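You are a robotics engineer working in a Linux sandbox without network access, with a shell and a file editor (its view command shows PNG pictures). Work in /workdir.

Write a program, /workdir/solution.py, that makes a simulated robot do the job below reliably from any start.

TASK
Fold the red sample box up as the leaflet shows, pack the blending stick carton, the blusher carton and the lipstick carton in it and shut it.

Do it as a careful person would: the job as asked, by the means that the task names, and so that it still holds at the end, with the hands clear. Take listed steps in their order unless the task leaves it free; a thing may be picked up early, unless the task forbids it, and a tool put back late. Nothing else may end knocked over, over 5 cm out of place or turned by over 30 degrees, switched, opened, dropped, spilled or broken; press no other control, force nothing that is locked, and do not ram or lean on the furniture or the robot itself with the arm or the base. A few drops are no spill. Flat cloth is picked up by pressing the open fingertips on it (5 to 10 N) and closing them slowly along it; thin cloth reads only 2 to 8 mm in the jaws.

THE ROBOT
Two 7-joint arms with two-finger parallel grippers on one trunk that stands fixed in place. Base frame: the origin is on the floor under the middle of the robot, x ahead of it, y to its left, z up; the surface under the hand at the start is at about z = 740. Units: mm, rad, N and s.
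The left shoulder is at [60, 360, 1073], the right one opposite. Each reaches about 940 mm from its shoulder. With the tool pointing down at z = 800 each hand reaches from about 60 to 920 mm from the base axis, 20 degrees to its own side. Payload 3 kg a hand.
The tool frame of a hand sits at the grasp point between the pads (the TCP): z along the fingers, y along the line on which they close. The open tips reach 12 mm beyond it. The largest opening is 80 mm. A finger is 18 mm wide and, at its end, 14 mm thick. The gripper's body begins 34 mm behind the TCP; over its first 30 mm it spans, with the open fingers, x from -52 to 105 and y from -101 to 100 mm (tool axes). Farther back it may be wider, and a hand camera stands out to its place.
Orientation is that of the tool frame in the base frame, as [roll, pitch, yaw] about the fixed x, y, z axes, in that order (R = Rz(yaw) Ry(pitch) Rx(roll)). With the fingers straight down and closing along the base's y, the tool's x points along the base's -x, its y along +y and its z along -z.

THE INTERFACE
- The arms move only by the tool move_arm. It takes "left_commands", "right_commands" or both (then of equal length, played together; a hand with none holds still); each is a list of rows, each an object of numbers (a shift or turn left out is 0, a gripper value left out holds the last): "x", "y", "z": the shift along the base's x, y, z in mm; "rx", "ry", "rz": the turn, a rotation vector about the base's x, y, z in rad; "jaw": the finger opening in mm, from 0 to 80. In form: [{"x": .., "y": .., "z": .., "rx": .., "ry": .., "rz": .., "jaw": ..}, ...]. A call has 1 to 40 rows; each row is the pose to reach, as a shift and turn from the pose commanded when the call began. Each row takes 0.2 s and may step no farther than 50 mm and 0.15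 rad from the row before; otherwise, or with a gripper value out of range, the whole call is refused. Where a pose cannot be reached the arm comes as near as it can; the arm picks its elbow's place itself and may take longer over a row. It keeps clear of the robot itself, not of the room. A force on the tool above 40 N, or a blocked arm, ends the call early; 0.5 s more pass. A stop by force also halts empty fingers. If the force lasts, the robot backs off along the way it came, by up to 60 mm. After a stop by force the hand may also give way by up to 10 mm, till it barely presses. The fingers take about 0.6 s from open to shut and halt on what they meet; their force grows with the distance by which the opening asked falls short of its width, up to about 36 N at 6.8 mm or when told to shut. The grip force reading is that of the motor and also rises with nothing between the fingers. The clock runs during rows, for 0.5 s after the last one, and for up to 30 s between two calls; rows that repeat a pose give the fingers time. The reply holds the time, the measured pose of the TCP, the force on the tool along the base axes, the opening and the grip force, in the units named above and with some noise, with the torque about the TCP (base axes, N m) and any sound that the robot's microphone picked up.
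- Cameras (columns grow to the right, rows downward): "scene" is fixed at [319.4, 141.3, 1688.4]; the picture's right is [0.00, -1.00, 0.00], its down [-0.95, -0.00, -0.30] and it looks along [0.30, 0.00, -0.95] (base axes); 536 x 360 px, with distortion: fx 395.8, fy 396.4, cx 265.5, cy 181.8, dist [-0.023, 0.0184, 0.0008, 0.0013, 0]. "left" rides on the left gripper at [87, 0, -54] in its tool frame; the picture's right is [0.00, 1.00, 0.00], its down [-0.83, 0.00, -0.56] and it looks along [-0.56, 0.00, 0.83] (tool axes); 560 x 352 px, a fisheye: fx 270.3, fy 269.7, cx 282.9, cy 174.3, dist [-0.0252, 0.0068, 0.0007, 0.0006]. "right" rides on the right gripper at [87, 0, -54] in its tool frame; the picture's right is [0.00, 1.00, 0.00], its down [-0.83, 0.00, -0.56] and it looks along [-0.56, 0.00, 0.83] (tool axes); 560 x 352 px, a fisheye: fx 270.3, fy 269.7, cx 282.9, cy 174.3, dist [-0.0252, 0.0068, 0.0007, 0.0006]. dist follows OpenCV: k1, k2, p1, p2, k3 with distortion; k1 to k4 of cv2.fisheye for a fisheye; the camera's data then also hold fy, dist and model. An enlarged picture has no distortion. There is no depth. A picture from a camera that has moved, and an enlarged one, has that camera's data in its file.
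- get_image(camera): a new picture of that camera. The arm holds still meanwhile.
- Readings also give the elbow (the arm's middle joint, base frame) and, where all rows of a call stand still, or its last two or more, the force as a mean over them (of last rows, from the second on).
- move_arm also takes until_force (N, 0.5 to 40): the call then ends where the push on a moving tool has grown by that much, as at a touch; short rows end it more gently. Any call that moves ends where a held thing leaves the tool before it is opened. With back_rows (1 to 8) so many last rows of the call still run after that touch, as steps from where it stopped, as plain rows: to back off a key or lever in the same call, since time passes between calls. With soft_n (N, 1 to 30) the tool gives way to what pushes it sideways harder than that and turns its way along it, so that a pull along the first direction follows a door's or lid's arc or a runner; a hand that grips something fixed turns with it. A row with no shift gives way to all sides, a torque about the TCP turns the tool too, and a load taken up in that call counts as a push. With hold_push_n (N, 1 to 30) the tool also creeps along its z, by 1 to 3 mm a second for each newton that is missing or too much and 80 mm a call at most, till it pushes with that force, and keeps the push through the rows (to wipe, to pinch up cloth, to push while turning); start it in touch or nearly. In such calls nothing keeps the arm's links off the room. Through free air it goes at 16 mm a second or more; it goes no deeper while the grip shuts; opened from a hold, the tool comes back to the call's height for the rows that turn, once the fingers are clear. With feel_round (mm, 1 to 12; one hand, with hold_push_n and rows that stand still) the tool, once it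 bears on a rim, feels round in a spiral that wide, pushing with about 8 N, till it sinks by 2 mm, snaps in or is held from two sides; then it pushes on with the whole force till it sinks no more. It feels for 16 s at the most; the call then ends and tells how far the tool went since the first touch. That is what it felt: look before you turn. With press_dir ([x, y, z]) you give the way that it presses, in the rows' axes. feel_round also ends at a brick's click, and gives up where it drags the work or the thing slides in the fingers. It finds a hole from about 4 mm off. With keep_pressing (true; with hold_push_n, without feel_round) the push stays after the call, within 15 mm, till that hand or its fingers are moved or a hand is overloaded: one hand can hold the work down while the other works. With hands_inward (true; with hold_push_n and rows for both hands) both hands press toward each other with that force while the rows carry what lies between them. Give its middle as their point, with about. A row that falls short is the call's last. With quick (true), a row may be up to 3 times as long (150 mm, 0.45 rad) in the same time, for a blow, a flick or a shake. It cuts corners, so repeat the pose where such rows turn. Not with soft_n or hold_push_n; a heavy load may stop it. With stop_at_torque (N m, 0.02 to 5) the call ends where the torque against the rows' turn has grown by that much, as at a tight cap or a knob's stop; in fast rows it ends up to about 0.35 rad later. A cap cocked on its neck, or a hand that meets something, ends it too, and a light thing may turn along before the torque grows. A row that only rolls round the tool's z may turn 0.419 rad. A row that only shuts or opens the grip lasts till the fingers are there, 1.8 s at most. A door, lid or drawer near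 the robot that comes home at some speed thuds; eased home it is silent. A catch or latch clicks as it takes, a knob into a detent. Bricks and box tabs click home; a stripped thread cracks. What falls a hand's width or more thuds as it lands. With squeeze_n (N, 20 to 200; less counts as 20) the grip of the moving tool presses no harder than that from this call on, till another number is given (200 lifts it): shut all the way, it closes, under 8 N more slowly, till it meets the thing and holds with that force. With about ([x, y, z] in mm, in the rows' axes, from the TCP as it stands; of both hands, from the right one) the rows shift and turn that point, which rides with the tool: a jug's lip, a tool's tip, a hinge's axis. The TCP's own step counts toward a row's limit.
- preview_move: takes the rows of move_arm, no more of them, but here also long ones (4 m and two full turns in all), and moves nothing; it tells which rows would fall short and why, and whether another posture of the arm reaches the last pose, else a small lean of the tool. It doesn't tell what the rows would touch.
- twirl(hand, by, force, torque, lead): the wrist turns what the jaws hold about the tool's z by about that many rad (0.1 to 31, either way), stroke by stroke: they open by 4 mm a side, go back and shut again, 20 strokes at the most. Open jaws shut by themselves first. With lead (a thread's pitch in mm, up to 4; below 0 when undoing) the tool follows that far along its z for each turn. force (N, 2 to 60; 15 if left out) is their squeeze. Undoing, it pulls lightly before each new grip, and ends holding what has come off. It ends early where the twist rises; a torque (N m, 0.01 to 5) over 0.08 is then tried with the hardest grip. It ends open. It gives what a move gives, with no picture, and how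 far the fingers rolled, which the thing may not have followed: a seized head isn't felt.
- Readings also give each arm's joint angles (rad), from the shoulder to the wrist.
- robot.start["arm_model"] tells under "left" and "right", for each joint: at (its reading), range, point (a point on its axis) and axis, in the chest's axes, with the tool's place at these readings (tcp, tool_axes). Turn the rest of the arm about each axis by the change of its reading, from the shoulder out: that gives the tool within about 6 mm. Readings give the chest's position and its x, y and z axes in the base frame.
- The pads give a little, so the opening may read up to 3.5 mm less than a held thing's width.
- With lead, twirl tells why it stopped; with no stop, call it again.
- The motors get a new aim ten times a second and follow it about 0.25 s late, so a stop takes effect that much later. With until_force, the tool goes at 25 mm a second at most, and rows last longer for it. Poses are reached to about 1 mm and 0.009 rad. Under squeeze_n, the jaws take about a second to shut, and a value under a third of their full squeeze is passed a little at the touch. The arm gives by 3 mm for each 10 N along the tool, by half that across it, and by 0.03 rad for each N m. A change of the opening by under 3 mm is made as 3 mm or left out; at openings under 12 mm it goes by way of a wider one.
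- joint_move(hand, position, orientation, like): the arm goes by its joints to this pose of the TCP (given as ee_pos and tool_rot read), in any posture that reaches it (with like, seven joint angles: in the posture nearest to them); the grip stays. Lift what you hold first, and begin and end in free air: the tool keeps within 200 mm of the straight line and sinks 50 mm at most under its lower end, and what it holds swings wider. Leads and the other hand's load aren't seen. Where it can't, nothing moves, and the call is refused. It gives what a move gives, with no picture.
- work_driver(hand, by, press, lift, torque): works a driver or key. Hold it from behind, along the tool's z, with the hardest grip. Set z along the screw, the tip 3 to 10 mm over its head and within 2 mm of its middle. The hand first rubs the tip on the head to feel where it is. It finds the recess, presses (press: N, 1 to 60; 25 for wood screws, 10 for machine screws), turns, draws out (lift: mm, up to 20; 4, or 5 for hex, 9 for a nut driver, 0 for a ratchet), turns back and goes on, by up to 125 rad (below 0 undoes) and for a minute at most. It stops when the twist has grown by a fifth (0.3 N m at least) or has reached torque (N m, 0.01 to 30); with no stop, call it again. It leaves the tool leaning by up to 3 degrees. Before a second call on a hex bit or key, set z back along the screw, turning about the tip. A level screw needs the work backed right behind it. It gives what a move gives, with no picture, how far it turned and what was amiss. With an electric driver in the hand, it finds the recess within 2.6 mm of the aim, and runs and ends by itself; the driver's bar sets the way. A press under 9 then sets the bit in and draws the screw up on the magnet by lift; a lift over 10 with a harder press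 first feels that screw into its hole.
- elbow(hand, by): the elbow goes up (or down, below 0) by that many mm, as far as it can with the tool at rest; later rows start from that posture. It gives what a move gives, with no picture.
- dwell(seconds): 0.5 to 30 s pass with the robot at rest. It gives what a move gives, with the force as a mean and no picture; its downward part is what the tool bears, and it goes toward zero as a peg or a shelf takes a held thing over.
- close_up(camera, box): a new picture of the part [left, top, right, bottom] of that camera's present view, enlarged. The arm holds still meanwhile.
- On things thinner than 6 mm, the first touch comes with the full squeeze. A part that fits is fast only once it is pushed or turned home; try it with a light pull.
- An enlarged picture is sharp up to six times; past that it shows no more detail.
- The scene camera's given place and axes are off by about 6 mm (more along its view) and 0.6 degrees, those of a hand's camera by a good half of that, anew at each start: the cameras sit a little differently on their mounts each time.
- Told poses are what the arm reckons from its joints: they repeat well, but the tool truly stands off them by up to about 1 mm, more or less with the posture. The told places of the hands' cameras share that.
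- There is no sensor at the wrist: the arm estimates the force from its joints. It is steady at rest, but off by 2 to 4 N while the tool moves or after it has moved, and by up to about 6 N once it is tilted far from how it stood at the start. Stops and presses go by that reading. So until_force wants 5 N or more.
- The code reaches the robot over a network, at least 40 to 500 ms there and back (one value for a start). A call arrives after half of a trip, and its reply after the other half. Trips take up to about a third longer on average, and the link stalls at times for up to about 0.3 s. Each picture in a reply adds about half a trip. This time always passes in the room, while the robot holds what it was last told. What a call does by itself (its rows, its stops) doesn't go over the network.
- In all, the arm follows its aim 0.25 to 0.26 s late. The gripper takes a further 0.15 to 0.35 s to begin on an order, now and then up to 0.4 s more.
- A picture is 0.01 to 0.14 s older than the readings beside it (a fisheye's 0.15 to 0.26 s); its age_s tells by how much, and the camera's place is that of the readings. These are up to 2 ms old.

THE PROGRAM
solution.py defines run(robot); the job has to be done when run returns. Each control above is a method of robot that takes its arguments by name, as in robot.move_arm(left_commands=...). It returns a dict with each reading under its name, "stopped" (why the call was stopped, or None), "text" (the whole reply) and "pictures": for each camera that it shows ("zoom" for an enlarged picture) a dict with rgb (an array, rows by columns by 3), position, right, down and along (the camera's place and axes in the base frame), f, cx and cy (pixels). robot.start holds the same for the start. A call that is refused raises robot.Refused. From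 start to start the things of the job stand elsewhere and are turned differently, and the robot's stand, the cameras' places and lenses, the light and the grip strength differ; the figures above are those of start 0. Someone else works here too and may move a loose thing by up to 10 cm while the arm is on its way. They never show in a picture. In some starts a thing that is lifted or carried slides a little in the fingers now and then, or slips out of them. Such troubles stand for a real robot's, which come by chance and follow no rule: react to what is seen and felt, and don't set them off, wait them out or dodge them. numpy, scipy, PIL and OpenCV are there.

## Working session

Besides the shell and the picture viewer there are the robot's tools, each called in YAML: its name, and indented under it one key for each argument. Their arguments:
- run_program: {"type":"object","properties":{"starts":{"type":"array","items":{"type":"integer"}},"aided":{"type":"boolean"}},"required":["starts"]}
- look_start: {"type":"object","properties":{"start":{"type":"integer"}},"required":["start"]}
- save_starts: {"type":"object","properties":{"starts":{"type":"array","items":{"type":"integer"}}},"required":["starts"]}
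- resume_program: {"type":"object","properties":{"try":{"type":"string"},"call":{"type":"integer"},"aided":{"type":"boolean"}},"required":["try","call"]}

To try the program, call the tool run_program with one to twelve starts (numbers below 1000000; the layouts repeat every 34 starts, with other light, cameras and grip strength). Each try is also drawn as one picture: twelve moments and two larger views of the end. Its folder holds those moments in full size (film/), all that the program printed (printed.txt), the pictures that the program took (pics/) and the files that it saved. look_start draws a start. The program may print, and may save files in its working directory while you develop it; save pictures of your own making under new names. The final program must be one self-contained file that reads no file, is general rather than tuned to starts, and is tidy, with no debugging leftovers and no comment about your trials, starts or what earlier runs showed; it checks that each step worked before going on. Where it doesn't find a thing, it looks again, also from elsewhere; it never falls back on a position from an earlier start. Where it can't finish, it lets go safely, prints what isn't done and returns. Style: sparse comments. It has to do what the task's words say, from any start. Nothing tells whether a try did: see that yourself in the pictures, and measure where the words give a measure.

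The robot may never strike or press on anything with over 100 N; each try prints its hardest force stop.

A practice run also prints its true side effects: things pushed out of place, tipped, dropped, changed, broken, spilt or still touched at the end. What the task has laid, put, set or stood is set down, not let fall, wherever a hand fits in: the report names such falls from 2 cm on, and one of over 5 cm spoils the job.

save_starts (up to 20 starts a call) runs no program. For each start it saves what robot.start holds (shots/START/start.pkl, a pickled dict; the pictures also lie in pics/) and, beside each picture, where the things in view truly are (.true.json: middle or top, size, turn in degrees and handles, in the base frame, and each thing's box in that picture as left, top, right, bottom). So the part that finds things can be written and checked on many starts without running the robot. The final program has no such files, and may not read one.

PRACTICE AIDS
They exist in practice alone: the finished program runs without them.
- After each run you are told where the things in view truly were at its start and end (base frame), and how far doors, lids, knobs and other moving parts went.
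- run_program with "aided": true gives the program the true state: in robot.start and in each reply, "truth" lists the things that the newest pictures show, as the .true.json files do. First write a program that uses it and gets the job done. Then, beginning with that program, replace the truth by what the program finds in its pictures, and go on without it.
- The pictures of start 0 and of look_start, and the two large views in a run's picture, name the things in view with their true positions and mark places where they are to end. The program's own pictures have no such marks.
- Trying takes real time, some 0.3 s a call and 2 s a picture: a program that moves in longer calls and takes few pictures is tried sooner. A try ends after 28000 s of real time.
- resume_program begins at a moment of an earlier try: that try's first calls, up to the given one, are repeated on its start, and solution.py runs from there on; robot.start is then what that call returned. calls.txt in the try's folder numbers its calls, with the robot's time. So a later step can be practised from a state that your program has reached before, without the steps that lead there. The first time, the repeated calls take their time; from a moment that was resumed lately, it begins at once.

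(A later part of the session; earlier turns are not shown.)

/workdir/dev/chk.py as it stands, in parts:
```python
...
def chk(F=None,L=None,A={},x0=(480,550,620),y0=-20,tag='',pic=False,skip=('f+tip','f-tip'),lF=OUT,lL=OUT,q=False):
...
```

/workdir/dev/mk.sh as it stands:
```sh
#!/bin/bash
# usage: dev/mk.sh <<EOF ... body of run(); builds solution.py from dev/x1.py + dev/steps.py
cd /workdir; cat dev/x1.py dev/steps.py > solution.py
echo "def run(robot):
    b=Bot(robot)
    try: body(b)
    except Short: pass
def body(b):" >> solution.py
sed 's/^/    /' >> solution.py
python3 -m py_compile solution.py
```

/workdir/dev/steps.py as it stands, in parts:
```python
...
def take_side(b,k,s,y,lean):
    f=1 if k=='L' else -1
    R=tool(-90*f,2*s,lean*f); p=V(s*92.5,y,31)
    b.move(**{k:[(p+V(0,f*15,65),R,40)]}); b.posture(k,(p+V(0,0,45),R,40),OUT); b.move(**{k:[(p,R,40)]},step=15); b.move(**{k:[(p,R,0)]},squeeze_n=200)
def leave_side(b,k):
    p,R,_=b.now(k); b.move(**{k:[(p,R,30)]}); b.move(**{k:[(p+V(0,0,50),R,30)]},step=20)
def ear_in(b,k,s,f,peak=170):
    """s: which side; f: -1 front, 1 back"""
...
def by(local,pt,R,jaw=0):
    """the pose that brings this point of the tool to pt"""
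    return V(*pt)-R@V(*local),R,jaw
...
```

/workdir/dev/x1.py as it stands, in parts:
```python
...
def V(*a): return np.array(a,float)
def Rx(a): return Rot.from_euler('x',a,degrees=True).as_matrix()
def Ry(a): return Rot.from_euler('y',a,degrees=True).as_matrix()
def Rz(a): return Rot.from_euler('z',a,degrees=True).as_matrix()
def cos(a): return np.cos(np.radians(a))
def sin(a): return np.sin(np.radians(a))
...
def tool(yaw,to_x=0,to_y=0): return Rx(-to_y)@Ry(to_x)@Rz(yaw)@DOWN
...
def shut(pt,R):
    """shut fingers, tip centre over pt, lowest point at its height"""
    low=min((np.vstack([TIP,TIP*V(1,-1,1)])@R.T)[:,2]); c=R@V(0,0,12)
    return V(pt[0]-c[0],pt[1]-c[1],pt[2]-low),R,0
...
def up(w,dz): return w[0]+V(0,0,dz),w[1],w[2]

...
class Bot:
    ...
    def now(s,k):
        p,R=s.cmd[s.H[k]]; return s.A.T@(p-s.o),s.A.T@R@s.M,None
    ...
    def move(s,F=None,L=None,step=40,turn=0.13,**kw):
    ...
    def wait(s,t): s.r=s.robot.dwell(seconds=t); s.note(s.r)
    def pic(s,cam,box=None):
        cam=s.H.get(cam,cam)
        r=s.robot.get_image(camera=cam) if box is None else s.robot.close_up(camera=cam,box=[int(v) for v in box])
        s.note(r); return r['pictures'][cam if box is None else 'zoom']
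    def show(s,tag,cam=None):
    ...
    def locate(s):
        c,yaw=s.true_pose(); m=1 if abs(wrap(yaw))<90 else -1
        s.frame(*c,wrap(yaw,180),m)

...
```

```bash
cd /workdir && sed -n 110,135p runs/038_start30/calls.txt | cut -c1-150; cat runs/038_start30/printed.txt | cut -c1-260
```

```text
110 231.5 s move_arm
111 231.6 s get_image
112 232.8 s move_arm
113 234.0 s move_arm
114 234.0 s get_image
115 235.9 s move_arm
116 236.8 s move_arm
117 236.9 s get_image
118 238.7 s move_arm
119 241.2 s move_arm
120 242.5 s move_arm
121 243.8 s move_arm
122 245.5 s move_arm
123 246.8 s move_arm
124 247.6 s move_arm
125 250.1 s dwell
126 251.6 s move_arm
127 251.6 s get_image
128 252.8 s move_arm
129 252.9 s get_image
130 254.5 s move_arm
131 254.6 s get_image
[gripped] F:e[1,0,1]F[5,1,1] L:e[0,0,7]F[1,3,15] fw=59 lbe=-20 lfe=90 ls=88 rbe=-13 rfe=91 rs=87 wt=2 box[0,0,1] 1 t0
[twisted] F:e[1,-1,2]F[3,0,4] L:e[0,0,7]F[0,3,15] fw=25 iw=7 lbe=-20 lfe=90 ls=88 rbe=-13 rfe=91 rs=87 wt=59 box[0,0,1] 1 t0
[creased] F:e[0,0,0]F[3,1,-1] L:e[0,0,7]F[1,3,15] fw=43 lbe=-20 lfe=90 ls=88 rbe=-13 rfe=91 rs=87 wt=30 box[0,0,1] 1 t0
[a] F:e[-1,1,0]F[0,-1,-2] L:e[0,0,7]F[1,2,15] fw=85 iw=2 lbe=-20 lfe=90 ls=88 rbe=-13 rfe=91 rs=87 wt=36 box[0,0,1] 1 t0
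[b] F:e[0,0,1]F[-1,0,3] L:e[0,0,7]F[2,2,16] fw=90 iw=6 lbe=-20 lfe=90 ls=88 rbe=-13 rfe=91 rs=87 wt=52 box[0,0,1] 1 t0
[level] F:e[0,0,2]F[2,1,4] L:e[0,0,7]F[2,2,16] fw=90 iw=9 lbe=-20 lfe=90 ls=89 rbe=-13 rfe=92 rs=89 wt=84 box[0,0,1] 1 t0
[110] F:e[1,0,3]F[0,0,6] L:e[0,0,7]F[2,2,15] fw=91 iw=11 lbe=-20 lfe=91 ls=90 rbe=-13 rfe=92 rs=90 wt=97 box[0,-1,1] 1 t0
[130] F:e[1,1,4]F[1,0,10] L:e[0,0,7]F[2,2,16] fw=91 iw=24 lbe=-20 lfe=90 ls=90 rbe=-13 rfe=91 rs=90 wt=99 box[0,-1,1] 1 t0
STOP stopped in row 2 (right hand): the held thing left the tool; the commanded pose is now the
[150] F:e[0,-1,3]F[0,-1,8] L:e[0,0,7]F[-2,5,17] fw=90 iw=54 lbe=-20 lfe=90 ls=90 rbe=-13 rfe=90 rs=90 wt=99 box[0,-1,1] 1 t0
[near] F:e[1,0,0]F[1,1,0] L:e[0,0,-1]F[1,1,1] bw=2 fw=89 iw=59 lbe=-20 lfe=90 ls=90 rbe=-13 rfe=90 rs=90 wt=98 box[0,-2,3] 1 t2
[pinched] F:e[0,0,0]F[1,2,2] L:e[0,0,-1]F[2,1,1] bw=2 fw=88 iw=61 lbe=-20 lfe=90 ls=90 rbe=-13 rfe=90 rs=90 wt=97 box[-1,-3,4] 1 t2
[low] F:e[1,0,12]F[-4,-4,28] L:e[-1,0,0]F[2,1,1] fw=89 iw=61 lbe=-20 lfe=90 ls=90 rbe=-13 rfe=90 rs=90 wt=97 box[-1,-2,1] 1 t0
[pinched low] F:e[2,1,12]F[-4,-3,28] L:e[-1,0,0]F[1,1,1] fw=89 iw=64 lbe=-20 lfe=90 ls=90 rbe=-13 rfe=90 rs=90 wt=94 box[-1,-2,1] 1 t0
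[home] F:e[2,1,14]F[-5,-3,33] L:e[-1,0,0]F[2,1,1] fw=89 iw=64 lbe=-20 lfe=90 ls=90 rbe=-13 rfe=90 rs=90 wt=94 box[-1,-2,1] 1 t0
[open] F:e[0,0,0]F[2,1,1] L:e[0,0,-1]F[1,0,1] fw=61 iw=38 lbe=-20 lfe=89 ls=89 rbe=-13 rfe=89 rs=87 wt=65 box[-1,-8,1] 1 t0
[done] F:e[0,-1,0]F[2,1,-1] L:e[0,0,-1]F[2,0,0] fw=52 iw=36 lbe=-20 lfe=89 ls=89 rbe=-13 rfe=89 rs=87 wt=57 box[-1,-2,2] 1 t0
[end] F:e[0,0,-1]F[2,2,0] fw=52 iw=36 lbe=-20 rbe=-13 rfe=89 wt=57 box[-1,-2,2] 1 t0
```

```bash
cd /workdir && dev/mk.sh <<'EOF'
b.pic('L'); b.locate(); b.show('start')
b.move(L=[up(b.now('L'),15),shut((0,125,20),tool(-90,0,25))],step=15)
b.move(L=[shut((0,125,8),tool(-90,0,25))]); b.move(L=[shut((0,125,-3),tool(-90,0,25))],step=2.5); b.show('L')
def at(y,z,lean,slack=0.5,jaw=None):
    j=max((y+57.9)/cos(lean),(y+57.9)*cos(lean)+(z-45)*sin(lean))+slack
    w=by((0,j/2,12),(0,y,z),tool(0,0,-lean),j)
    return w if jaw is None else (w[0],w[1],jaw)
b.move(F=[at(-33,28,20,2),at(-33,27,0,2),at(-33,26,-15,2)],step=3,turn=0.06); b.show('lean','F')
b.move(F=[at(-35,20,-15,1)],step=2); b.show('low','F')
b.move(F=[at(-39,21,-15,jaw=0)],squeeze_n=200); b.show('shut')
for y,z,l in ((-42,22,-10),(-45,23,-5),(-48,24,0),(-48,24,-10),(-48,24,0)):
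    b.move(F=[at(y,z,l,jaw=0)],step=1.5,turn=0.04); b.show(f'{l} w{b.r["right_gripper_width"]}')
b.pic('F')
EOF
```

```text
(no output)
```

resume_program:
  try: "038_start30"
  call: 114
  aided: true

```text
start 30: the program ran to its end; ended at 237 s after 4 calls; force stops 1, the hardest at 40 N; side effects: sample box front is still touched; sample box inner is still touched; sample box lid is still touched; picture: runs/039_start30/film.png
truly, at the start (base frame, mm): red sample box middle [597.0, -58.0, 741.0], turned -93.0 degrees; blending stick carton middle [604.0, 255.0, 750.0], turned -19.0 degrees; red sample box inside top [599.0, -58.0, 743.0], turned -93.0 degrees; blusher carton middle [673.0, -306.0, 749.0], turned -168.0 degrees; lipstick carton middle [579.0, -345.0, 751.0], turned 42.0 degrees; red sample box left front ear middle [523.0, 59.0, 741.0], turned to -0.0 degrees (shut 90.0, open 0.0); red sample box left side middle [603.0, 55.0, 741.0], turned to 0.0 degrees (shut 90.0, open 0.0); gold applicator head middle [607.0, 344.0, 762.0], turned -78.0 degrees; red sample box right front ear middle [511.0, -167.0, 741.0], turned to -0.0 degrees (shut 90.0, open 0.0); red sample box left back ear middle [680.0, 51.0, 741.0], turned to 0.0 degrees (shut 90.0, open 0.0); red sample box right side middle [592.0, -171.0, 741.0], turned to 0.0 degrees (shut 90.0, open 0.0); gold applicator head middle [688.0, 347.0, 762.0], turned -96.0 degrees; gold applicator head middle [605.0, 408.0, 762.0], turned -91.0 degrees; red sample box front wall middle [519.0, -54.0, 741.0], turned to -0.0 degrees (shut 90.0, open 0.0); red sample box wall top middle [494.0, -53.0, 741.0], turned to -0.0 degrees (shut 90.0, open 0.0); red sample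 box left lid wing middle [756.0, 36.0, 741.0], turned to 0.0 degrees (shut 90.0, open 0.0)
truly, at the end (base frame, mm): red sample box middle [533.0, -29.0, 741.0], turned 1.0 degrees; blending stick carton middle [604.0, 255.0, 750.0], turned -19.0 degrees; red sample box inside top [533.0, -27.0, 743.0], turned 1.0 degrees; blusher carton middle [673.0, -306.0, 749.0], turned -168.0 degrees; lipstick carton middle [579.0, -345.0, 751.0], turned 42.0 degrees; red sample box wall top middle [534.0, -82.0, 784.0], turned to 98.2 degrees (shut 90.0, open 0.0); red sample box front wall middle [534.0, -85.0, 763.0], turned to 90.5 degrees (shut 90.0, open 0.0); red sample box inner wall middle [533.0, -61.0, 772.0], turned to 25.3 degrees (shut 90.0, open 0.0); red sample box lid middle [531.0, 122.0, 741.0], turned to 0.0 degrees (shut 90.0, open 0.0); red sample box back wall middle [532.0, 49.0, 741.0], turned to -0.0 degrees (shut 90.0, open 0.0); red sample box right front ear middle [598.0, -81.0, 763.0], turned to 90.0 degrees (shut 90.0, open 0.0); red sample box left front ear middle [469.0, -83.0, 763.0], turned to 90.0 degrees (shut 90.0, open 0.0); red sample box lid flap middle [531.0, 191.0, 742.0], turned to 0.1 degrees (shut 90.0, open 0.0); red sample box right side middle [624.0, -28.0, 763.0], turned to 90.4 degrees (shut 90.0, open 0.0); red sample box left lid wing middle [429.0, 124.0, 742.0], turned to 0.5 degrees (shut 90.0, open 0.0); red sample box left side middle [442.0, -30.0, 763.0], turned to 90.3 degrees (shut 90.0, open 0.0)
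truly, parts that move: red sample box left front ear turns from 90 (shut) to 0 (open) degrees: -0 at the start, -0 to 91.2 on the way, 90 at the end; red sample box left side turns from 90 (shut) to 0 (open) degrees: 0 at the start, 0 to 90.3 on the way, 90.3 at the end; red sample box right front ear turns from 90 (shut) to 0 (open) degrees: -0 at the start, -0 to 92.4 on the way, 90 at the end; red sample box left back ear turns from 90 (shut) to 0 (open) degrees: 0 at the start, -19.5 to 0 on the way, -19.5 at the end; red sample box right side turns from 90 (shut) to 0 (open) degrees: 0 at the start, 0 to 90.4 on the way, 90.4 at the end; red sample box front wall turns from 90 (shut) to 0 (open) degrees: -0 at the start, -0 to 90.6 on the way, 90.5 at the end; red sample box wall top turns from 90 (shut) to 0 (open) degrees: -0 at the start, -0 to 98.8 on the way, 98.2 at the end; red sample box left lid wing turns from 90 (shut) to 0 (open) degrees: 0 at the start, 0 to 0.5 on the way, 0.5 at the end
[start] F:e[0,0,0]F[0,0,10] L:e[0,0,0]F[2,1,15] fw=91 iw=24 lbe=-20 lfe=90 ls=90 rbe=-13 rfe=91 rs=90 wt=99 box[0,0,1] 1 t0
STOP stopped in row 1 (left hand): the force on the tool passed its limit at 40 N (the readings
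[stopped] F:e[0,0,0]F[2,0,1] L:e[0,0,0]F[1,0,1] fw=90 iw=25 lfe=90 ls=90 rfe=90 rs=90 wt=98 box[0,0,1] 1 t0
```

```bash
cd /workdir && cat runs/039_start30/printed.txt | cut -c1-400; cat runs/039_start30/calls.txt | tail -5; cat > /tmp/c.py <<'EOF'
import sys; sys.path.insert(0,'/workdir/dev')
from chk import *
from x1 import V
def by(local,pt,R,jaw=0): return V(*pt)-R@V(*local),R,jaw
F=by((0,14,12),(0,-34,32),tool(0,0,-28),28)
for dz in (3,10,18): chk(F=F,L=shut((0,44,dz),tool(-90,0,25)),x0=(530,))
EOF
python3 /tmp/c.py
```

```text
[start] F:e[0,0,0]F[0,0,10] L:e[0,0,0]F[2,1,15] fw=91 iw=24 lbe=-20 lfe=90 ls=90 rbe=-13 rfe=91 rs=90 wt=99 box[0,0,1] 1 t0
STOP stopped in row 1 (left hand): the force on the tool passed its limit at 40 N (the readings
[stopped] F:e[0,0,0]F[2,0,1] L:e[0,0,0]F[1,0,1] fw=90 iw=25 lfe=90 ls=90 rfe=90 rs=90 wt=98 box[0,0,1] 1 t0
114 234.0 s get_image
115 234.1 s get_image
116 236.1 s move_arm
117 237.1 s move_arm
118 237.2 s get_image
 |530: Fm0.7 Lm0.7 [(13.9,body,block)] |F low19body[] |L low16cam[]
 |530: Fm0.7 Lm0.7 [(10.9,body,block)] |F low19body[] |L low23cam[]
 |530: Fm0.7 Lm0.7 [(7.5,body,block)] |F low19body[] |L low31cam[]
```

View /workdir/runs/039_start30/film.png

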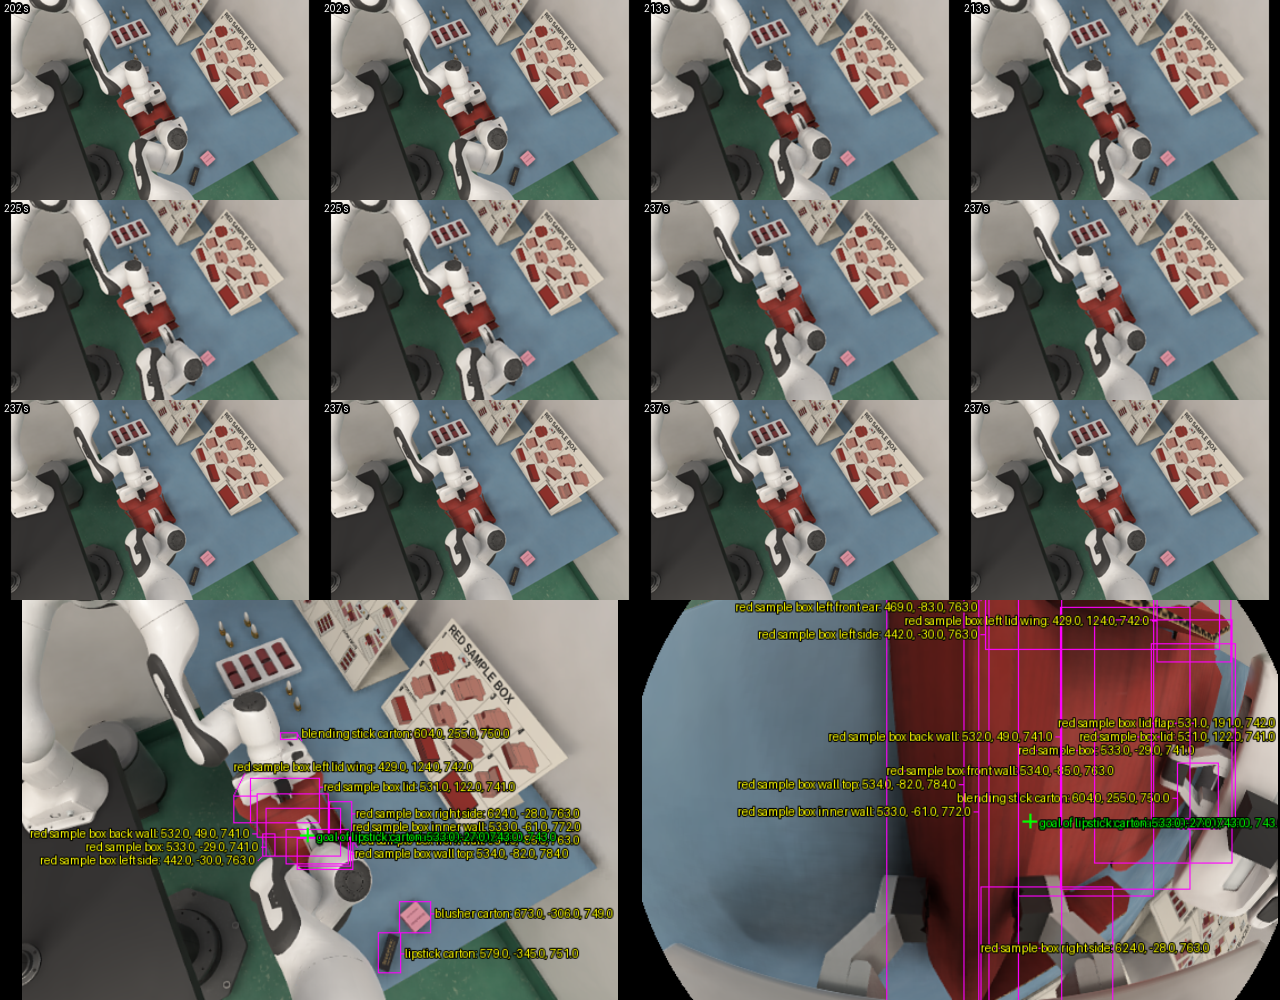

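```bash
cd /workdir && dev/mk.sh <<'EOF'
b.pic('L'); b.locate(); b.show('start')
b.cmd['left']=(b.cmd['left'][0]-V(0,0,7),b.cmd['left'][1]); b.cmd['right']=(b.cmd['right'][0]-V(1,1,4),b.cmd['right'][1])
b.move(L=[up(b.now('L'),15),shut((0,125,20),tool(-90,0,25))],step=15)
b.move(L=[shut((0,125,8),tool(-90,0,25))]); b.move(L=[shut((0,125,-3),tool(-90,0,25))],step=2.5); b.show('L')
def at(y,z,lean,slack=0.5,jaw=None):
    j=max((y+57.9)/cos(lean),(y+57.9)*cos(lean)+(z-45)*sin(lean))+slack
    w=by((0,j/2,12),(0,y,z),tool(0,0,-lean),j)
    return w if jaw is None else (w[0],w[1],jaw)
b.move(F=[at(-33,28,20,2),at(-33,27,0,2),at(-33,26,-15,2)],step=3,turn=0.06); b.show('lean','F')
b.move(F=[at(-35,20,-15,1)],step=2); b.show('low','F')
b.move(F=[at(-39,21,-15,jaw=0)],squeeze_n=200); b.show('shut')
for y,z,l in ((-42,22,-10),(-45,23,-5),(-48,24,0),(-48,24,-10),(-48,24,0)):
    b.move(F=[at(y,z,l,jaw=0)],step=1.5,turn=0.04); b.show(f'{l} w{b.r["right_gripper_width"]}')
b.pic('F')
EOF
```

```text
(no output)
```

resume_program:
  try: "038_start30"
  call: 114
  aided: true

```text
start 30: the program ran to its end; ended at 251 s after 15 calls; force stops 0; side effects: sample box front is still touched; sample box inner is still touched; sample box lid is still touched; picture: runs/040_start30/film.png
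truly, at the start (base frame, mm): red sample box middle [597.0, -58.0, 741.0], turned -93.0 degrees; blending stick carton middle [604.0, 255.0, 750.0], turned -19.0 degrees; red sample box inside top [599.0, -58.0, 743.0], turned -93.0 degrees; blusher carton middle [673.0, -306.0, 749.0], turned -168.0 degrees; lipstick carton middle [579.0, -345.0, 751.0], turned 42.0 degrees; red sample box left front ear middle [523.0, 59.0, 741.0], turned to -0.0 degrees (shut 90.0, open 0.0); red sample box left side middle [603.0, 55.0, 741.0], turned to 0.0 degrees (shut 90.0, open 0.0); gold applicator head middle [607.0, 344.0, 762.0], turned -78.0 degrees; red sample box right front ear middle [511.0, -167.0, 741.0], turned to -0.0 degrees (shut 90.0, open 0.0); red sample box left back ear middle [680.0, 51.0, 741.0], turned to 0.0 degrees (shut 90.0, open 0.0); red sample box right side middle [592.0, -171.0, 741.0], turned to 0.0 degrees (shut 90.0, open 0.0); gold applicator head middle [688.0, 347.0, 762.0], turned -96.0 degrees; gold applicator head middle [605.0, 408.0, 762.0], turned -91.0 degrees; red sample box front wall middle [519.0, -54.0, 741.0], turned to -0.0 degrees (shut 90.0, open 0.0); red sample box wall top middle [494.0, -53.0, 741.0], turned to -0.0 degrees (shut 90.0, open 0.0); red sample box left lid wing middle [756.0, 36.0, 741.0], turned to 0.0 degrees (shut 90.0, open 0.0)
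truly, at the end (base frame, mm): red sample box middle [533.0, -29.0, 741.0], turned 1.0 degrees; blending stick carton middle [604.0, 255.0, 750.0], turned -19.0 degrees; red sample box inside top [533.0, -27.0, 743.0], turned 1.0 degrees; blusher carton middle [673.0, -306.0, 749.0], turned -168.0 degrees; lipstick carton middle [579.0, -345.0, 751.0], turned 42.0 degrees; red sample box wall top middle [534.0, -83.0, 784.0], turned to 96.5 degrees (shut 90.0, open 0.0); red sample box inner wall middle [534.0, -71.0, 764.0], turned to 61.8 degrees (shut 90.0, open 0.0); red sample box front wall middle [534.0, -86.0, 763.0], turned to 88.5 degrees (shut 90.0, open 0.0); red sample box lid middle [532.0, 123.0, 741.0], turned to 0.0 degrees (shut 90.0, open 0.0); red sample box back wall middle [532.0, 50.0, 741.0], turned to -0.1 degrees (shut 90.0, open 0.0); red sample box right front ear middle [598.0, -81.0, 763.0], turned to 89.5 degrees (shut 90.0, open 0.0); red sample box left front ear middle [469.0, -83.0, 763.0], turned to 89.5 degrees (shut 90.0, open 0.0); red sample box lid flap middle [531.0, 191.0, 741.0], turned to 0.0 degrees (shut 90.0, open 0.0); red sample box left lid wing middle [429.0, 124.0, 742.0], turned to 0.2 degrees (shut 90.0, open 0.0); red sample box right side middle [625.0, -28.0, 763.0], turned to 90.3 degrees (shut 90.0, open 0.0); red sample box left side middle [442.0, -30.0, 763.0], turned to 90.3 degrees (shut 90.0, open 0.0)
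truly, parts that move: red sample box left front ear turns from 90 (shut) to 0 (open) degrees: -0 at the start, -0 to 90.4 on the way, 89.5 at the end; red sample box left side turns from 90 (shut) to 0 (open) degrees: 0 at the start, 0 to 90.4 on the way, 90.3 at the end; red sample box right front ear turns from 90 (shut) to 0 (open) degrees: -0 at the start, -0 to 91.1 on the way, 89.5 at the end; red sample box left back ear turns from 90 (shut) to 0 (open) degrees: 0 at the start, -19.5 to 0 on the way, -19.5 at the end; red sample box right side turns from 90 (shut) to 0 (open) degrees: 0 at the start, 0 to 90.4 on the way, 90.3 at the end; red sample box front wall turns from 90 (shut) to 0 (open) degrees: -0 at the start, -0 to 90.6 on the way, 88.5 at the end; red sample box wall top turns from 90 (shut) to 0 (open) degrees: -0 at the start, -0 to 98.8 on the way, 96.5 at the end; red sample box left lid wing turns from 90 (shut) to 0 (open) degrees: 0 at the start, 0 to 0.2 on the way, 0.2 at the end
[start] F:e[0,0,0]F[0,0,10] L:e[0,0,0]F[2,1,15] fw=91 iw=24 lbe=-20 lfe=90 ls=90 rbe=-13 rfe=91 rs=90 wt=99 box[0,0,1] 1 t0
[L] F:e[1,0,3]F[2,0,8] L:e[-1,1,7]F[-2,2,19] fw=91 iw=28 lfe=90 ls=90 rfe=90 rs=90 wt=99 box[0,0,1] 1 t0
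[lean] F:e[0,1,2]F[2,5,4] L:e[-1,1,7]F[-2,2,18] fw=88 iw=38 lfe=90 ls=90 rfe=90 rs=90 wt=97 box[0,0,1] 1 t0
[low] F:e[0,1,3]F[2,3,5] L:e[-1,1,7]F[-1,2,18] fw=88 iw=46 lfe=90 ls=90 rfe=90 rs=90 wt=98 box[0,0,1] 1 t0
[shut] F:e[1,1,3]F[-1,1,8] L:e[-1,1,7]F[-1,2,18] fw=91 iw=59 lfe=90 ls=90 rfe=90 rs=90 wt=97 box[0,0,1] 1 t0
[-10 w18.9] F:e[0,2,4]F[0,3,10] L:e[-1,1,7]F[-1,2,18] fw=91 iw=59 lfe=90 ls=90 rfe=90 rs=90 wt=97 box[0,0,1] 1 t0
[-5 w17.0] F:e[0,2,5]F[-2,5,10] L:e[-1,1,7]F[-1,2,18] fw=90 iw=59 lfe=90 ls=90 rfe=90 rs=90 wt=97 box[0,0,1] 1 t0
[0 w15.3] F:e[1,2,5]F[-2,5,9] L:e[-1,1,7]F[-1,2,18] fw=88 iw=62 lfe=90 ls=90 rfe=90 rs=90 wt=97 box[0,0,1] 1 t0
[-10 w17.3] F:e[0,2,5]F[-1,5,9] L:e[-1,1,7]F[-1,1,18] fw=88 iw=61 lfe=90 ls=90 rfe=90 rs=90 wt=97 box[0,0,1] 1 t0
[0 w15.0] F:e[1,2,6]F[-3,3,14] L:e[-1,1,7]F[-1,2,18] fw=88 iw=62 lfe=90 ls=90 rfe=90 rs=90 wt=96 box[0,0,1] 1 t0
```

```bash
cd /workdir && dev/mk.sh <<'EOF'
b.pic('L'); b.locate(); b.show('start')
b.cmd['left']=(b.cmd['left'][0]-V(0,0,7),b.cmd['left'][1]); b.cmd['right']=(b.cmd['right'][0]-V(1,1,4),b.cmd['right'][1])
b.move(L=[up(b.now('L'),15),shut((0,125,60),tool(-90,0,25))],step=15)
def at(y,z,lean,slack=0.5,jaw=None):
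    j=max((y+57.9)/cos(lean),(y+57.9)*cos(lean)+(z-45)*sin(lean))+slack
    w=by((0,j/2,12),(0,y,z),tool(0,0,-lean),j)
    return w if jaw is None else (w[0],w[1],jaw)
b.move(F=[at(-31,27,20,2),at(-30,22,0,1)],step=3,turn=0.06); b.show('lean','F')
b.move(F=[at(-31,9,0,1)],step=2); b.show('low','F')
b.move(F=[at(-46,9,0,jaw=0)],squeeze_n=200,step=1.5); b.show(f'shut w{b.r["right_gripper_width"]}')
b.wait(2); b.show(f'shut w{b.r["right_gripper_width"]}')
p,R,_=b.now('F'); b.move(F=[(p,R,60)]); b.move(F=[up(b.now('F'),60)],step=20); b.show('done','F')
EOF
```

```text
(no output)
```

resume_program:
  try: "038_start30"
  call: 114
  aided: true

```text
start 30: the program ran to its end; ended at 251 s after 12 calls; force stops 0; side effects: none; picture: runs/041_start30/film.png
truly, at the start (base frame, mm): red sample box middle [597.0, -58.0, 741.0], turned -93.0 degrees; blending stick carton middle [604.0, 255.0, 750.0], turned -19.0 degrees; red sample box inside top [599.0, -58.0, 743.0], turned -93.0 degrees; blusher carton middle [673.0, -306.0, 749.0], turned -168.0 degrees; lipstick carton middle [579.0, -345.0, 751.0], turned 42.0 degrees; red sample box left front ear middle [523.0, 59.0, 741.0], turned to -0.0 degrees (shut 90.0, open 0.0); red sample box left side middle [603.0, 55.0, 741.0], turned to 0.0 degrees (shut 90.0, open 0.0); gold applicator head middle [607.0, 344.0, 762.0], turned -78.0 degrees; red sample box right front ear middle [511.0, -167.0, 741.0], turned to -0.0 degrees (shut 90.0, open 0.0); red sample box left back ear middle [680.0, 51.0, 741.0], turned to 0.0 degrees (shut 90.0, open 0.0); red sample box right side middle [592.0, -171.0, 741.0], turned to 0.0 degrees (shut 90.0, open 0.0); gold applicator head middle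 [688.0, 347.0, 762.0], turned -96.0 degrees; gold applicator head middle [605.0, 408.0, 762.0], turned -91.0 degrees; red sample box front wall middle [519.0, -54.0, 741.0], turned to -0.0 degrees (shut 90.0, open 0.0); red sample box wall top middle [494.0, -53.0, 741.0], turned to -0.0 degrees (shut 90.0, open 0.0); red sample box left lid wing middle [756.0, 36.0, 741.0], turned to 0.0 degrees (shut 90.0, open 0.0)
truly, at the end (base frame, mm): red sample box middle [532.0, -28.0, 742.0], turned 1.0 degrees; blending stick carton middle [604.0, 255.0, 750.0], turned -19.0 degrees; red sample box inside top [532.0, -26.0, 743.0], turned 1.0 degrees; blusher carton middle [673.0, -306.0, 749.0], turned -168.0 degrees; lipstick carton middle [579.0, -345.0, 751.0], turned 42.0 degrees; red sample box inner wall middle [533.0, -89.0, 788.0], turned to 54.1 degrees (shut 90.0, open 0.0); red sample box wall top middle [533.0, -110.0, 779.0], turned to 57.2 degrees (shut 90.0, open 0.0); red sample box front wall middle [533.0, -98.0, 759.0], turned to 52.1 degrees (shut 90.0, open 0.0); red sample box lid middle [530.0, 123.0, 742.0], turned to 0.2 degrees (shut 90.0, open 0.0); red sample box right front ear middle [598.0, -81.0, 764.0], turned to 88.3 degrees (shut 90.0, open 0.0); red sample box left front ear middle [468.0, -82.0, 764.0], turned to 89.4 degrees (shut 90.0, open 0.0); red sample box back wall middle [531.0, 50.0, 742.0], turned to -0.0 degrees (shut 90.0, open 0.0); red sample box lid flap middle [529.0, 192.0, 742.0], turned to 0.1 degrees (shut 90.0, open 0.0); red sample box right side middle [625.0, -27.0, 763.0], turned to 86.9 degrees (shut 90.0, open 0.0); red sample box right back ear middle [629.0, 50.0, 763.0], turned to -12.8 degrees (shut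 90.0, open 0.0); red sample box left side middle [440.0, -29.0, 763.0], turned to 88.6 degrees (shut 90.0, open 0.0)
truly, parts that move: red sample box left front ear turns from 90 (shut) to 0 (open) degrees: -0 at the start, -0 to 90.4 on the way, 89.4 at the end; red sample box left side turns from 90 (shut) to 0 (open) degrees: 0 at the start, 0 to 90.3 on the way, 88.6 at the end; red sample box right front ear turns from 90 (shut) to 0 (open) degrees: -0 at the start, -0 to 91.1 on the way, 88.3 at the end; red sample box left back ear turns from 90 (shut) to 0 (open) degrees: 0 at the start, -19.5 to 0 on the way, -19.5 at the end; red sample box right side turns from 90 (shut) to 0 (open) degrees: 0 at the start, 0 to 90.4 on the way, 86.9 at the end; red sample box front wall turns from 90 (shut) to 0 (open) degrees: -0 at the start, -0 to 90.6 on the way, 52.1 at the end; red sample box wall top turns from 90 (shut) to 0 (open) degrees: -0 at the start, -0 to 98.7 on the way, 57.2 at the end; red sample box left lid wing turns from 90 (shut) to 0 (open) degrees: 0 at the start, 0 to 0 on the way, 0 at the end
[start] F:e[0,0,0]F[0,0,10] L:e[0,0,0]F[2,1,15] fw=91 iw=24 lbe=-20 lfe=90 ls=90 rbe=-13 rfe=91 rs=90 wt=99 box[0,0,1] 1 t0
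[lean] F:e[1,0,1]F[1,1,3] fw=91 iw=36 lbe=-20 lfe=90 ls=90 rfe=90 rs=90 wt=99 box[0,-1,1] 1 t0
STOP stopped in row 5 (right hand): the held thing left the tool; the commanded pose is now the
[low] F:e[1,0,2]F[2,-1,6] L:e[0,0,0]F[1,1,0] fw=90 iw=52 lfe=90 ls=90 rbe=-13 rfe=90 rs=90 wt=98 box[0,-1,1] 1 t0
[shut w19.0] F:e[1,1,1]F[1,2,5] L:e[0,0,0]F[1,0,0] fw=88 iw=81 lfe=90 ls=90 rbe=-13 rfe=90 rs=89 wt=83 box[0,-1,1] 1 t0
[shut w17.9] F:e[1,1,1]F[1,2,4] L:e[0,0,0]F[1,0,0] fw=89 iw=86 lfe=90 ls=90 rbe=-13 rfe=90 rs=88 wt=80 box[0,-1,1] 1 t0
[done] F:e[0,0,-1]F[2,1,0] L:e[0,0,0]F[1,0,0] fw=52 iw=54 lfe=89 ls=89 rbe=-13 rfe=88 rs=87 wt=57 box[-1,1,2] 1 t0
```

```bash
cd /workdir; tail -14 runs/041_start30/calls.txt; dev/mk.sh <<'EOF'
b.pic('F'); b.locate()
def sh(t): b.show(f'{t} w{b.r["right_gripper_width"]} g{b.r["right_grasp_force"]}')
sh('start'); b.wait(10); sh('10s')
p,R,_=b.now('F'); c=V(p[0],p[1],10)
def rot(T,dz=0): return c+T@(p-c)+V(0,0,dz),T@R,None
for a in (-6,4,-6,4,0):
    b.move(F=[rot(Rx(a))],turn=0.04); sh(f'x{a}')
for a in (8,-8,0):
    b.move(F=[rot(Ry(a),1)],turn=0.06); sh(f'y{a}')
for a in (5,-5,0):
    b.move(F=[rot(Rz(a),1)],turn=0.06); sh(f'z{a}')
b.move(F=[rot(Rz(0),8)],step=3); sh('lift'); b.wait(2); sh('lift'); b.pic('F')
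EOF
```

```text
113 234.0 s move_arm
114 234.0 s get_image
115 234.1 s get_image
116 236.3 s move_arm
117 239.5 s move_arm
118 239.6 s get_image
119 241.4 s move_arm
120 242.7 s move_arm
121 242.8 s get_image
122 244.4 s move_arm
123 246.9 s dwell
124 249.9 s move_arm
125 251.0 s move_arm
126 251.1 s get_image
```

resume_program:
  try: "041_start30"
  call: 123
  aided: true

```text
start 30: the program ran to its end; ended at 275 s after 16 calls; force stops 0; side effects: sample box front is still touched; sample box inner is still touched; picture: runs/042_start30/film.png
truly, at the start (base frame, mm): red sample box middle [597.0, -58.0, 741.0], turned -93.0 degrees; blending stick carton middle [604.0, 255.0, 750.0], turned -19.0 degrees; red sample box inside top [599.0, -58.0, 743.0], turned -93.0 degrees; blusher carton middle [673.0, -306.0, 749.0], turned -168.0 degrees; lipstick carton middle [579.0, -345.0, 751.0], turned 42.0 degrees; red sample box left front ear middle [523.0, 59.0, 741.0], turned to -0.0 degrees (shut 90.0, open 0.0); red sample box left side middle [603.0, 55.0, 741.0], turned to 0.0 degrees (shut 90.0, open 0.0); gold applicator head middle [607.0, 344.0, 762.0], turned -78.0 degrees; red sample box right front ear middle [511.0, -167.0, 741.0], turned to -0.0 degrees (shut 90.0, open 0.0); red sample box left back ear middle [680.0, 51.0, 741.0], turned to 0.0 degrees (shut 90.0, open 0.0); red sample box right side middle [592.0, -171.0, 741.0], turned to 0.0 degrees (shut 90.0, open 0.0); gold applicator head middle [688.0, 347.0, 762.0], turned -96.0 degrees; gold applicator head middle [605.0, 408.0, 762.0], turned -91.0 degrees; red sample box front wall middle [519.0, -54.0, 741.0], turned to -0.0 degrees (shut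 90.0, open 0.0); red sample box wall top middle [494.0, -53.0, 741.0], turned to -0.0 degrees (shut 90.0, open 0.0); red sample box left lid wing middle [756.0, 36.0, 741.0], turned to 0.0 degrees (shut 90.0, open 0.0)
truly, at the end (base frame, mm): red sample box middle [532.0, -27.0, 750.0], turned 1.0 degrees; blending stick carton middle [604.0, 255.0, 750.0], turned -19.0 degrees; red sample box inside top [532.0, -26.0, 751.0], turned 1.0 degrees; blusher carton middle [673.0, -306.0, 749.0], turned -168.0 degrees; lipstick carton middle [579.0, -345.0, 751.0], turned 42.0 degrees; red sample box front wall middle [533.0, -84.0, 771.0], turned to 89.6 degrees (shut 90.0, open 0.0); red sample box inner wall middle [533.0, -78.0, 773.0], turned to 100.7 degrees (shut 90.0, open 0.0); red sample box wall top middle [533.0, -81.0, 793.0], turned to 79.8 degrees (shut 90.0, open 0.0); red sample box right front ear middle [598.0, -80.0, 771.0], turned to 89.6 degrees (shut 90.0, open 0.0); red sample box left front ear middle [468.0, -82.0, 773.0], turned to 89.6 degrees (shut 90.0, open 0.0); red sample box lid middle [528.0, 124.0, 750.0], turned to -0.0 degrees (shut 90.0, open 0.0); red sample box back wall middle [530.0, 51.0, 749.0], turned to 0.1 degrees (shut 90.0, open 0.0); red sample box right side middle [624.0, -26.0, 770.0], turned to 88.7 degrees (shut 90.0, open 0.0); red sample box left side middle [440.0, -29.0, 773.0], turned to 88.8 degrees (shut 90.0, open 0.0); red sample box lid flap middle [527.0, 192.0, 750.0], turned to 0.0 degrees (shut 90.0, open 0.0); red sample box right back ear middle [628.0, 51.0, 769.0], turned to -12.8 degrees (shut 90.0, open 0.0)
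truly, parts that move: red sample box left front ear turns from 90 (shut) to 0 (open) degrees: -0 at the start, -0 to 90.4 on the way, 89.6 at the end; red sample box left side turns from 90 (shut) to 0 (open) degrees: 0 at the start, 0 to 90.3 on the way, 88.8 at the end; red sample box right front ear turns from 90 (shut) to 0 (open) degrees: -0 at the start, -0 to 91.1 on the way, 89.6 at the end; red sample box left back ear turns from 90 (shut) to 0 (open) degrees: 0 at the start, -19.5 to 0 on the way, -19.5 at the end; red sample box right side turns from 90 (shut) to 0 (open) degrees: 0 at the start, 0 to 90.4 on the way, 88.7 at the end; red sample box front wall turns from 90 (shut) to 0 (open) degrees: -0 at the start, -0 to 90.6 on the way, 89.6 at the end; red sample box wall top turns from 90 (shut) to 0 (open) degrees: -0 at the start, -0 to 98.7 on the way, 79.8 at the end; red sample box left lid wing turns from 90 (shut) to 0 (open) degrees: 0 at the start, 0 to 0.2 on the way, 0.2 at the end
[start w17.9 g14.2] F:e[0,0,0]F[1,2,4] L:e[0,0,0]F[1,0,0] fw=89 iw=87 lfe=90 ls=90 rbe=-13 rfe=90 rs=88 wt=80 box[0,0,1] 1 t0
[10s w9.2 g18.5] F:e[0,-1,-1]F[1,1,3] L:e[0,0,0]F[1,0,0] fw=90 iw=106 lfe=90 ls=89 rbe=-13 rfe=90 rs=88 wt=75 box[-1,3,2] 1 t0
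TEXT ['heard: click, click']
[x-6 w10.0 g20.4] F:e[0,-1,0]F[2,1,3] L:e[0,0,0]F[1,0,0] fw=91 iw=101 lfe=90 ls=89 rbe=-13 rfe=90 rs=89 wt=80 box[-1,4,2] 1 t0
[x4 w9.4 g18.4] F:e[0,-1,-1]F[1,1,2] L:e[0,0,0]F[1,0,0] fw=90 iw=101 lfe=90 ls=89 rbe=-13 rfe=90 rs=89 wt=80 box[-1,3,5] 1 t4
[x-6 w9.9 g19.9] F:e[0,-1,0]F[1,-1,5] L:e[0,0,0]F[1,0,0] fw=91 iw=101 lfe=90 ls=89 rbe=-13 rfe=90 rs=89 wt=80 box[-1,4,2] 1 t1
[x4 w9.4 g18.8] F:e[-1,0,-1]F[0,2,1] L:e[0,0,0]F[1,1,0] fw=90 iw=101 lfe=90 ls=89 rbe=-13 rfe=90 rs=89 wt=80 box[-1,3,5] 1 t4
[x0 w9.4 g18.6] F:e[0,-1,-1]F[1,0,0] L:e[0,0,0]F[1,1,0] fw=90 iw=101 lfe=90 ls=89 rbe=-13 rfe=90 rs=89 wt=80 box[-1,3,2] 1 t0
[y8 w9.4 g18.7] F:e[0,-1,-1]F[0,-1,2] L:e[0,0,0]F[1,1,0] fw=90 iw=101 lbe=-20 lfe=90 ls=89 rfe=90 rs=89 wt=80 box[1,3,3] 1 t1
[y-8 w9.4 g18.2] F:e[0,-1,-1]F[3,-1,2] L:e[0,0,0]F[1,1,0] fw=90 iw=101 lfe=90 ls=89 rbe=-13 rfe=90 rs=89 wt=80 box[-2,3,3] 1 t1
[y0 w9.4 g19.1] F:e[0,-1,-1]F[3,1,1] L:e[0,0,0]F[1,1,0] fw=90 iw=101 lfe=90 ls=89 rbe=-13 rfe=90 rs=89 wt=80 box[-2,2,3] 1 t1
[z5 w9.4 g19.0] F:e[-1,-1,-2]F[1,1,0] L:e[0,0,0]F[1,1,0] fw=90 iw=101 lfe=90 ls=89 rbe=-13 rfe=90 rs=89 wt=80 box[-6,2,3] 6 t1
[z-5 w9.2 g18.3] F:e[0,-1,-2]F[2,1,1] L:e[0,0,0]F[1,1,0] fw=90 iw=101 lbe=-20 lfe=90 ls=89 rfe=90 rs=89 wt=80 box[3,2,3] -4 t1
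[z0 w9.2 g18.1] F:e[0,-1,-2]F[2,0,0] L:e[0,0,0]F[1,2,0] fw=90 iw=101 lfe=90 ls=89 rbe=-13 rfe=90 rs=89 wt=80 box[-1,2,3] 1 t1
[lift w9.2 g18.6] F:e[0,-1,-2]F[1,1,-1] L:e[0,0,0]F[1,2,0] fw=90 iw=101 lfe=90 ls=89 rbe=-13 rfe=90 rs=89 wt=80 box[-1,2,9] 1 t1
[lift w9.4 g18.7] F:e[0,-1,-2]F[1,1,-1] L:e[0,0,0]F[1,1,0] fw=90 iw=101 lfe=90 ls=89 rbe=-13 rfe=90 rs=89 wt=80 box[-1,2,10] 1 t1
```

```bash
cd /workdir && python3 - <<'EOF'
import json,glob
for r in ('035_start30','041_start30','042_start30','040_start30'):
    L=[json.loads(l) for l in open(f'runs/{r}/log.jsonl')] if glob.glob(f'runs/{r}/log.jsonl') else [json.loads(l) for l in open(glob.glob(f'runs/{r}/**/log.jsonl',recursive=True)[0])]
    print(r,[ (x['left_gripper_width'],x['left_grasp_force']) for x in L if x['left_grasp_force']>3][::3][:14]); print([ (x['right_gripper_width'],x['right_grasp_force']) for x in L if x['right_grasp_force']>3][:22])
EOF
```

```text
035_start30 [(0.0, 16.1), (0.0, 15.3), (62.3, 3.9), (2.9, 21.0), (2.9, 21.3), (2.9, 21.0), (2.9, 21.0), (2.9, 21.5), (2.9, 21.2), (0.0, 16.5), (0.0, 16.4), (0.0, 16.5), (0.0, 16.7), (0.0, 16.7)]
[(0.0, 16.3), (0.0, 15.8), (0.0, 15.7), (0.0, 15.8), (0.0, 15.8), (0.0, 15.9), (0.0, 16.0), (0.0, 16.3), (0.0, 15.7), (0.0, 15.6), (0.0, 16.5), (0.0, 15.8), (0.0, 16.5), (0.0, 16.0), (0.0, 16.5), (0.0, 16.1), (0.0, 16.1), (0.0, 17.0), (0.0, 16.6), (0.0, 16.0), (0.0, 15.8), (0.0, 15.6)]
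041_start30 [(0.0, 16.6), (0.0, 16.8), (0.0, 16.0)]
[(29.2, 5.7), (28.7, 3.4), (19.0, 16.7), (17.9, 14.5)]
042_start30 [(0.0, 16.1), (0.0, 16.3), (0.0, 17.0), (0.0, 16.5), (0.0, 16.7)]
[(17.9, 14.2), (9.2, 18.5), (10.0, 20.4), (9.4, 18.4), (9.9, 19.9), (9.4, 18.8), (9.4, 18.6), (9.4, 18.7), (9.4, 18.2), (9.4, 19.1), (9.4, 19.0), (9.2, 18.3), (9.2, 18.1), (9.2, 18.6), (9.4, 18.7)]
040_start30 [(0.0, 16.6), (0.0, 16.5), (0.0, 16.9), (0.0, 16.9)]
[(29.2, 5.7), (28.9, 3.4), (28.7, 3.3), (21.6, 21.0), (18.9, 20.6), (17.0, 21.0), (15.3, 21.4), (17.3, 21.1), (15.0, 21.0)]
```

```bash
cd /workdir; tail -17 runs/042_start30/calls.txt | head -8; dev/mk.sh <<'EOF'
b.pic('F'); b.locate()
p,R,_=b.now('F'); b.move(F=[(p,R,60)]); b.show('open','F'); b.move(F=[up(b.now('F'),60)],step=20); b.show('done','F')
b.pic('F'); b.locate()
b.move(F=[shut((0,-53,60),R)]); b.move(F=[shut((0,-53,50),R)],step=5); b.move(F=[shut((0,-53,38),R)],step=2); b.wait(3); b.show('pressed','F')
b.move(F=[shut((0,-60,100),R)]); b.show('rest','F')
b.move(L=[shut((0,200,150),tool(-90,0,25))])
for s in (1,-1):
    take_side(b,'F',s,-15,20); ear_in(b,'L',s,1); leave_side(b,'F'); b.show('let go')
b.pic('scene')
EOF
```

```text
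123 246.9 s dwell
124 247.0 s get_image
125 257.6 s dwell
126 258.8 s move_arm
127 260.3 s move_arm
128 261.9 s move_arm
129 263.5 s move_arm
130 264.4 s move_arm
```

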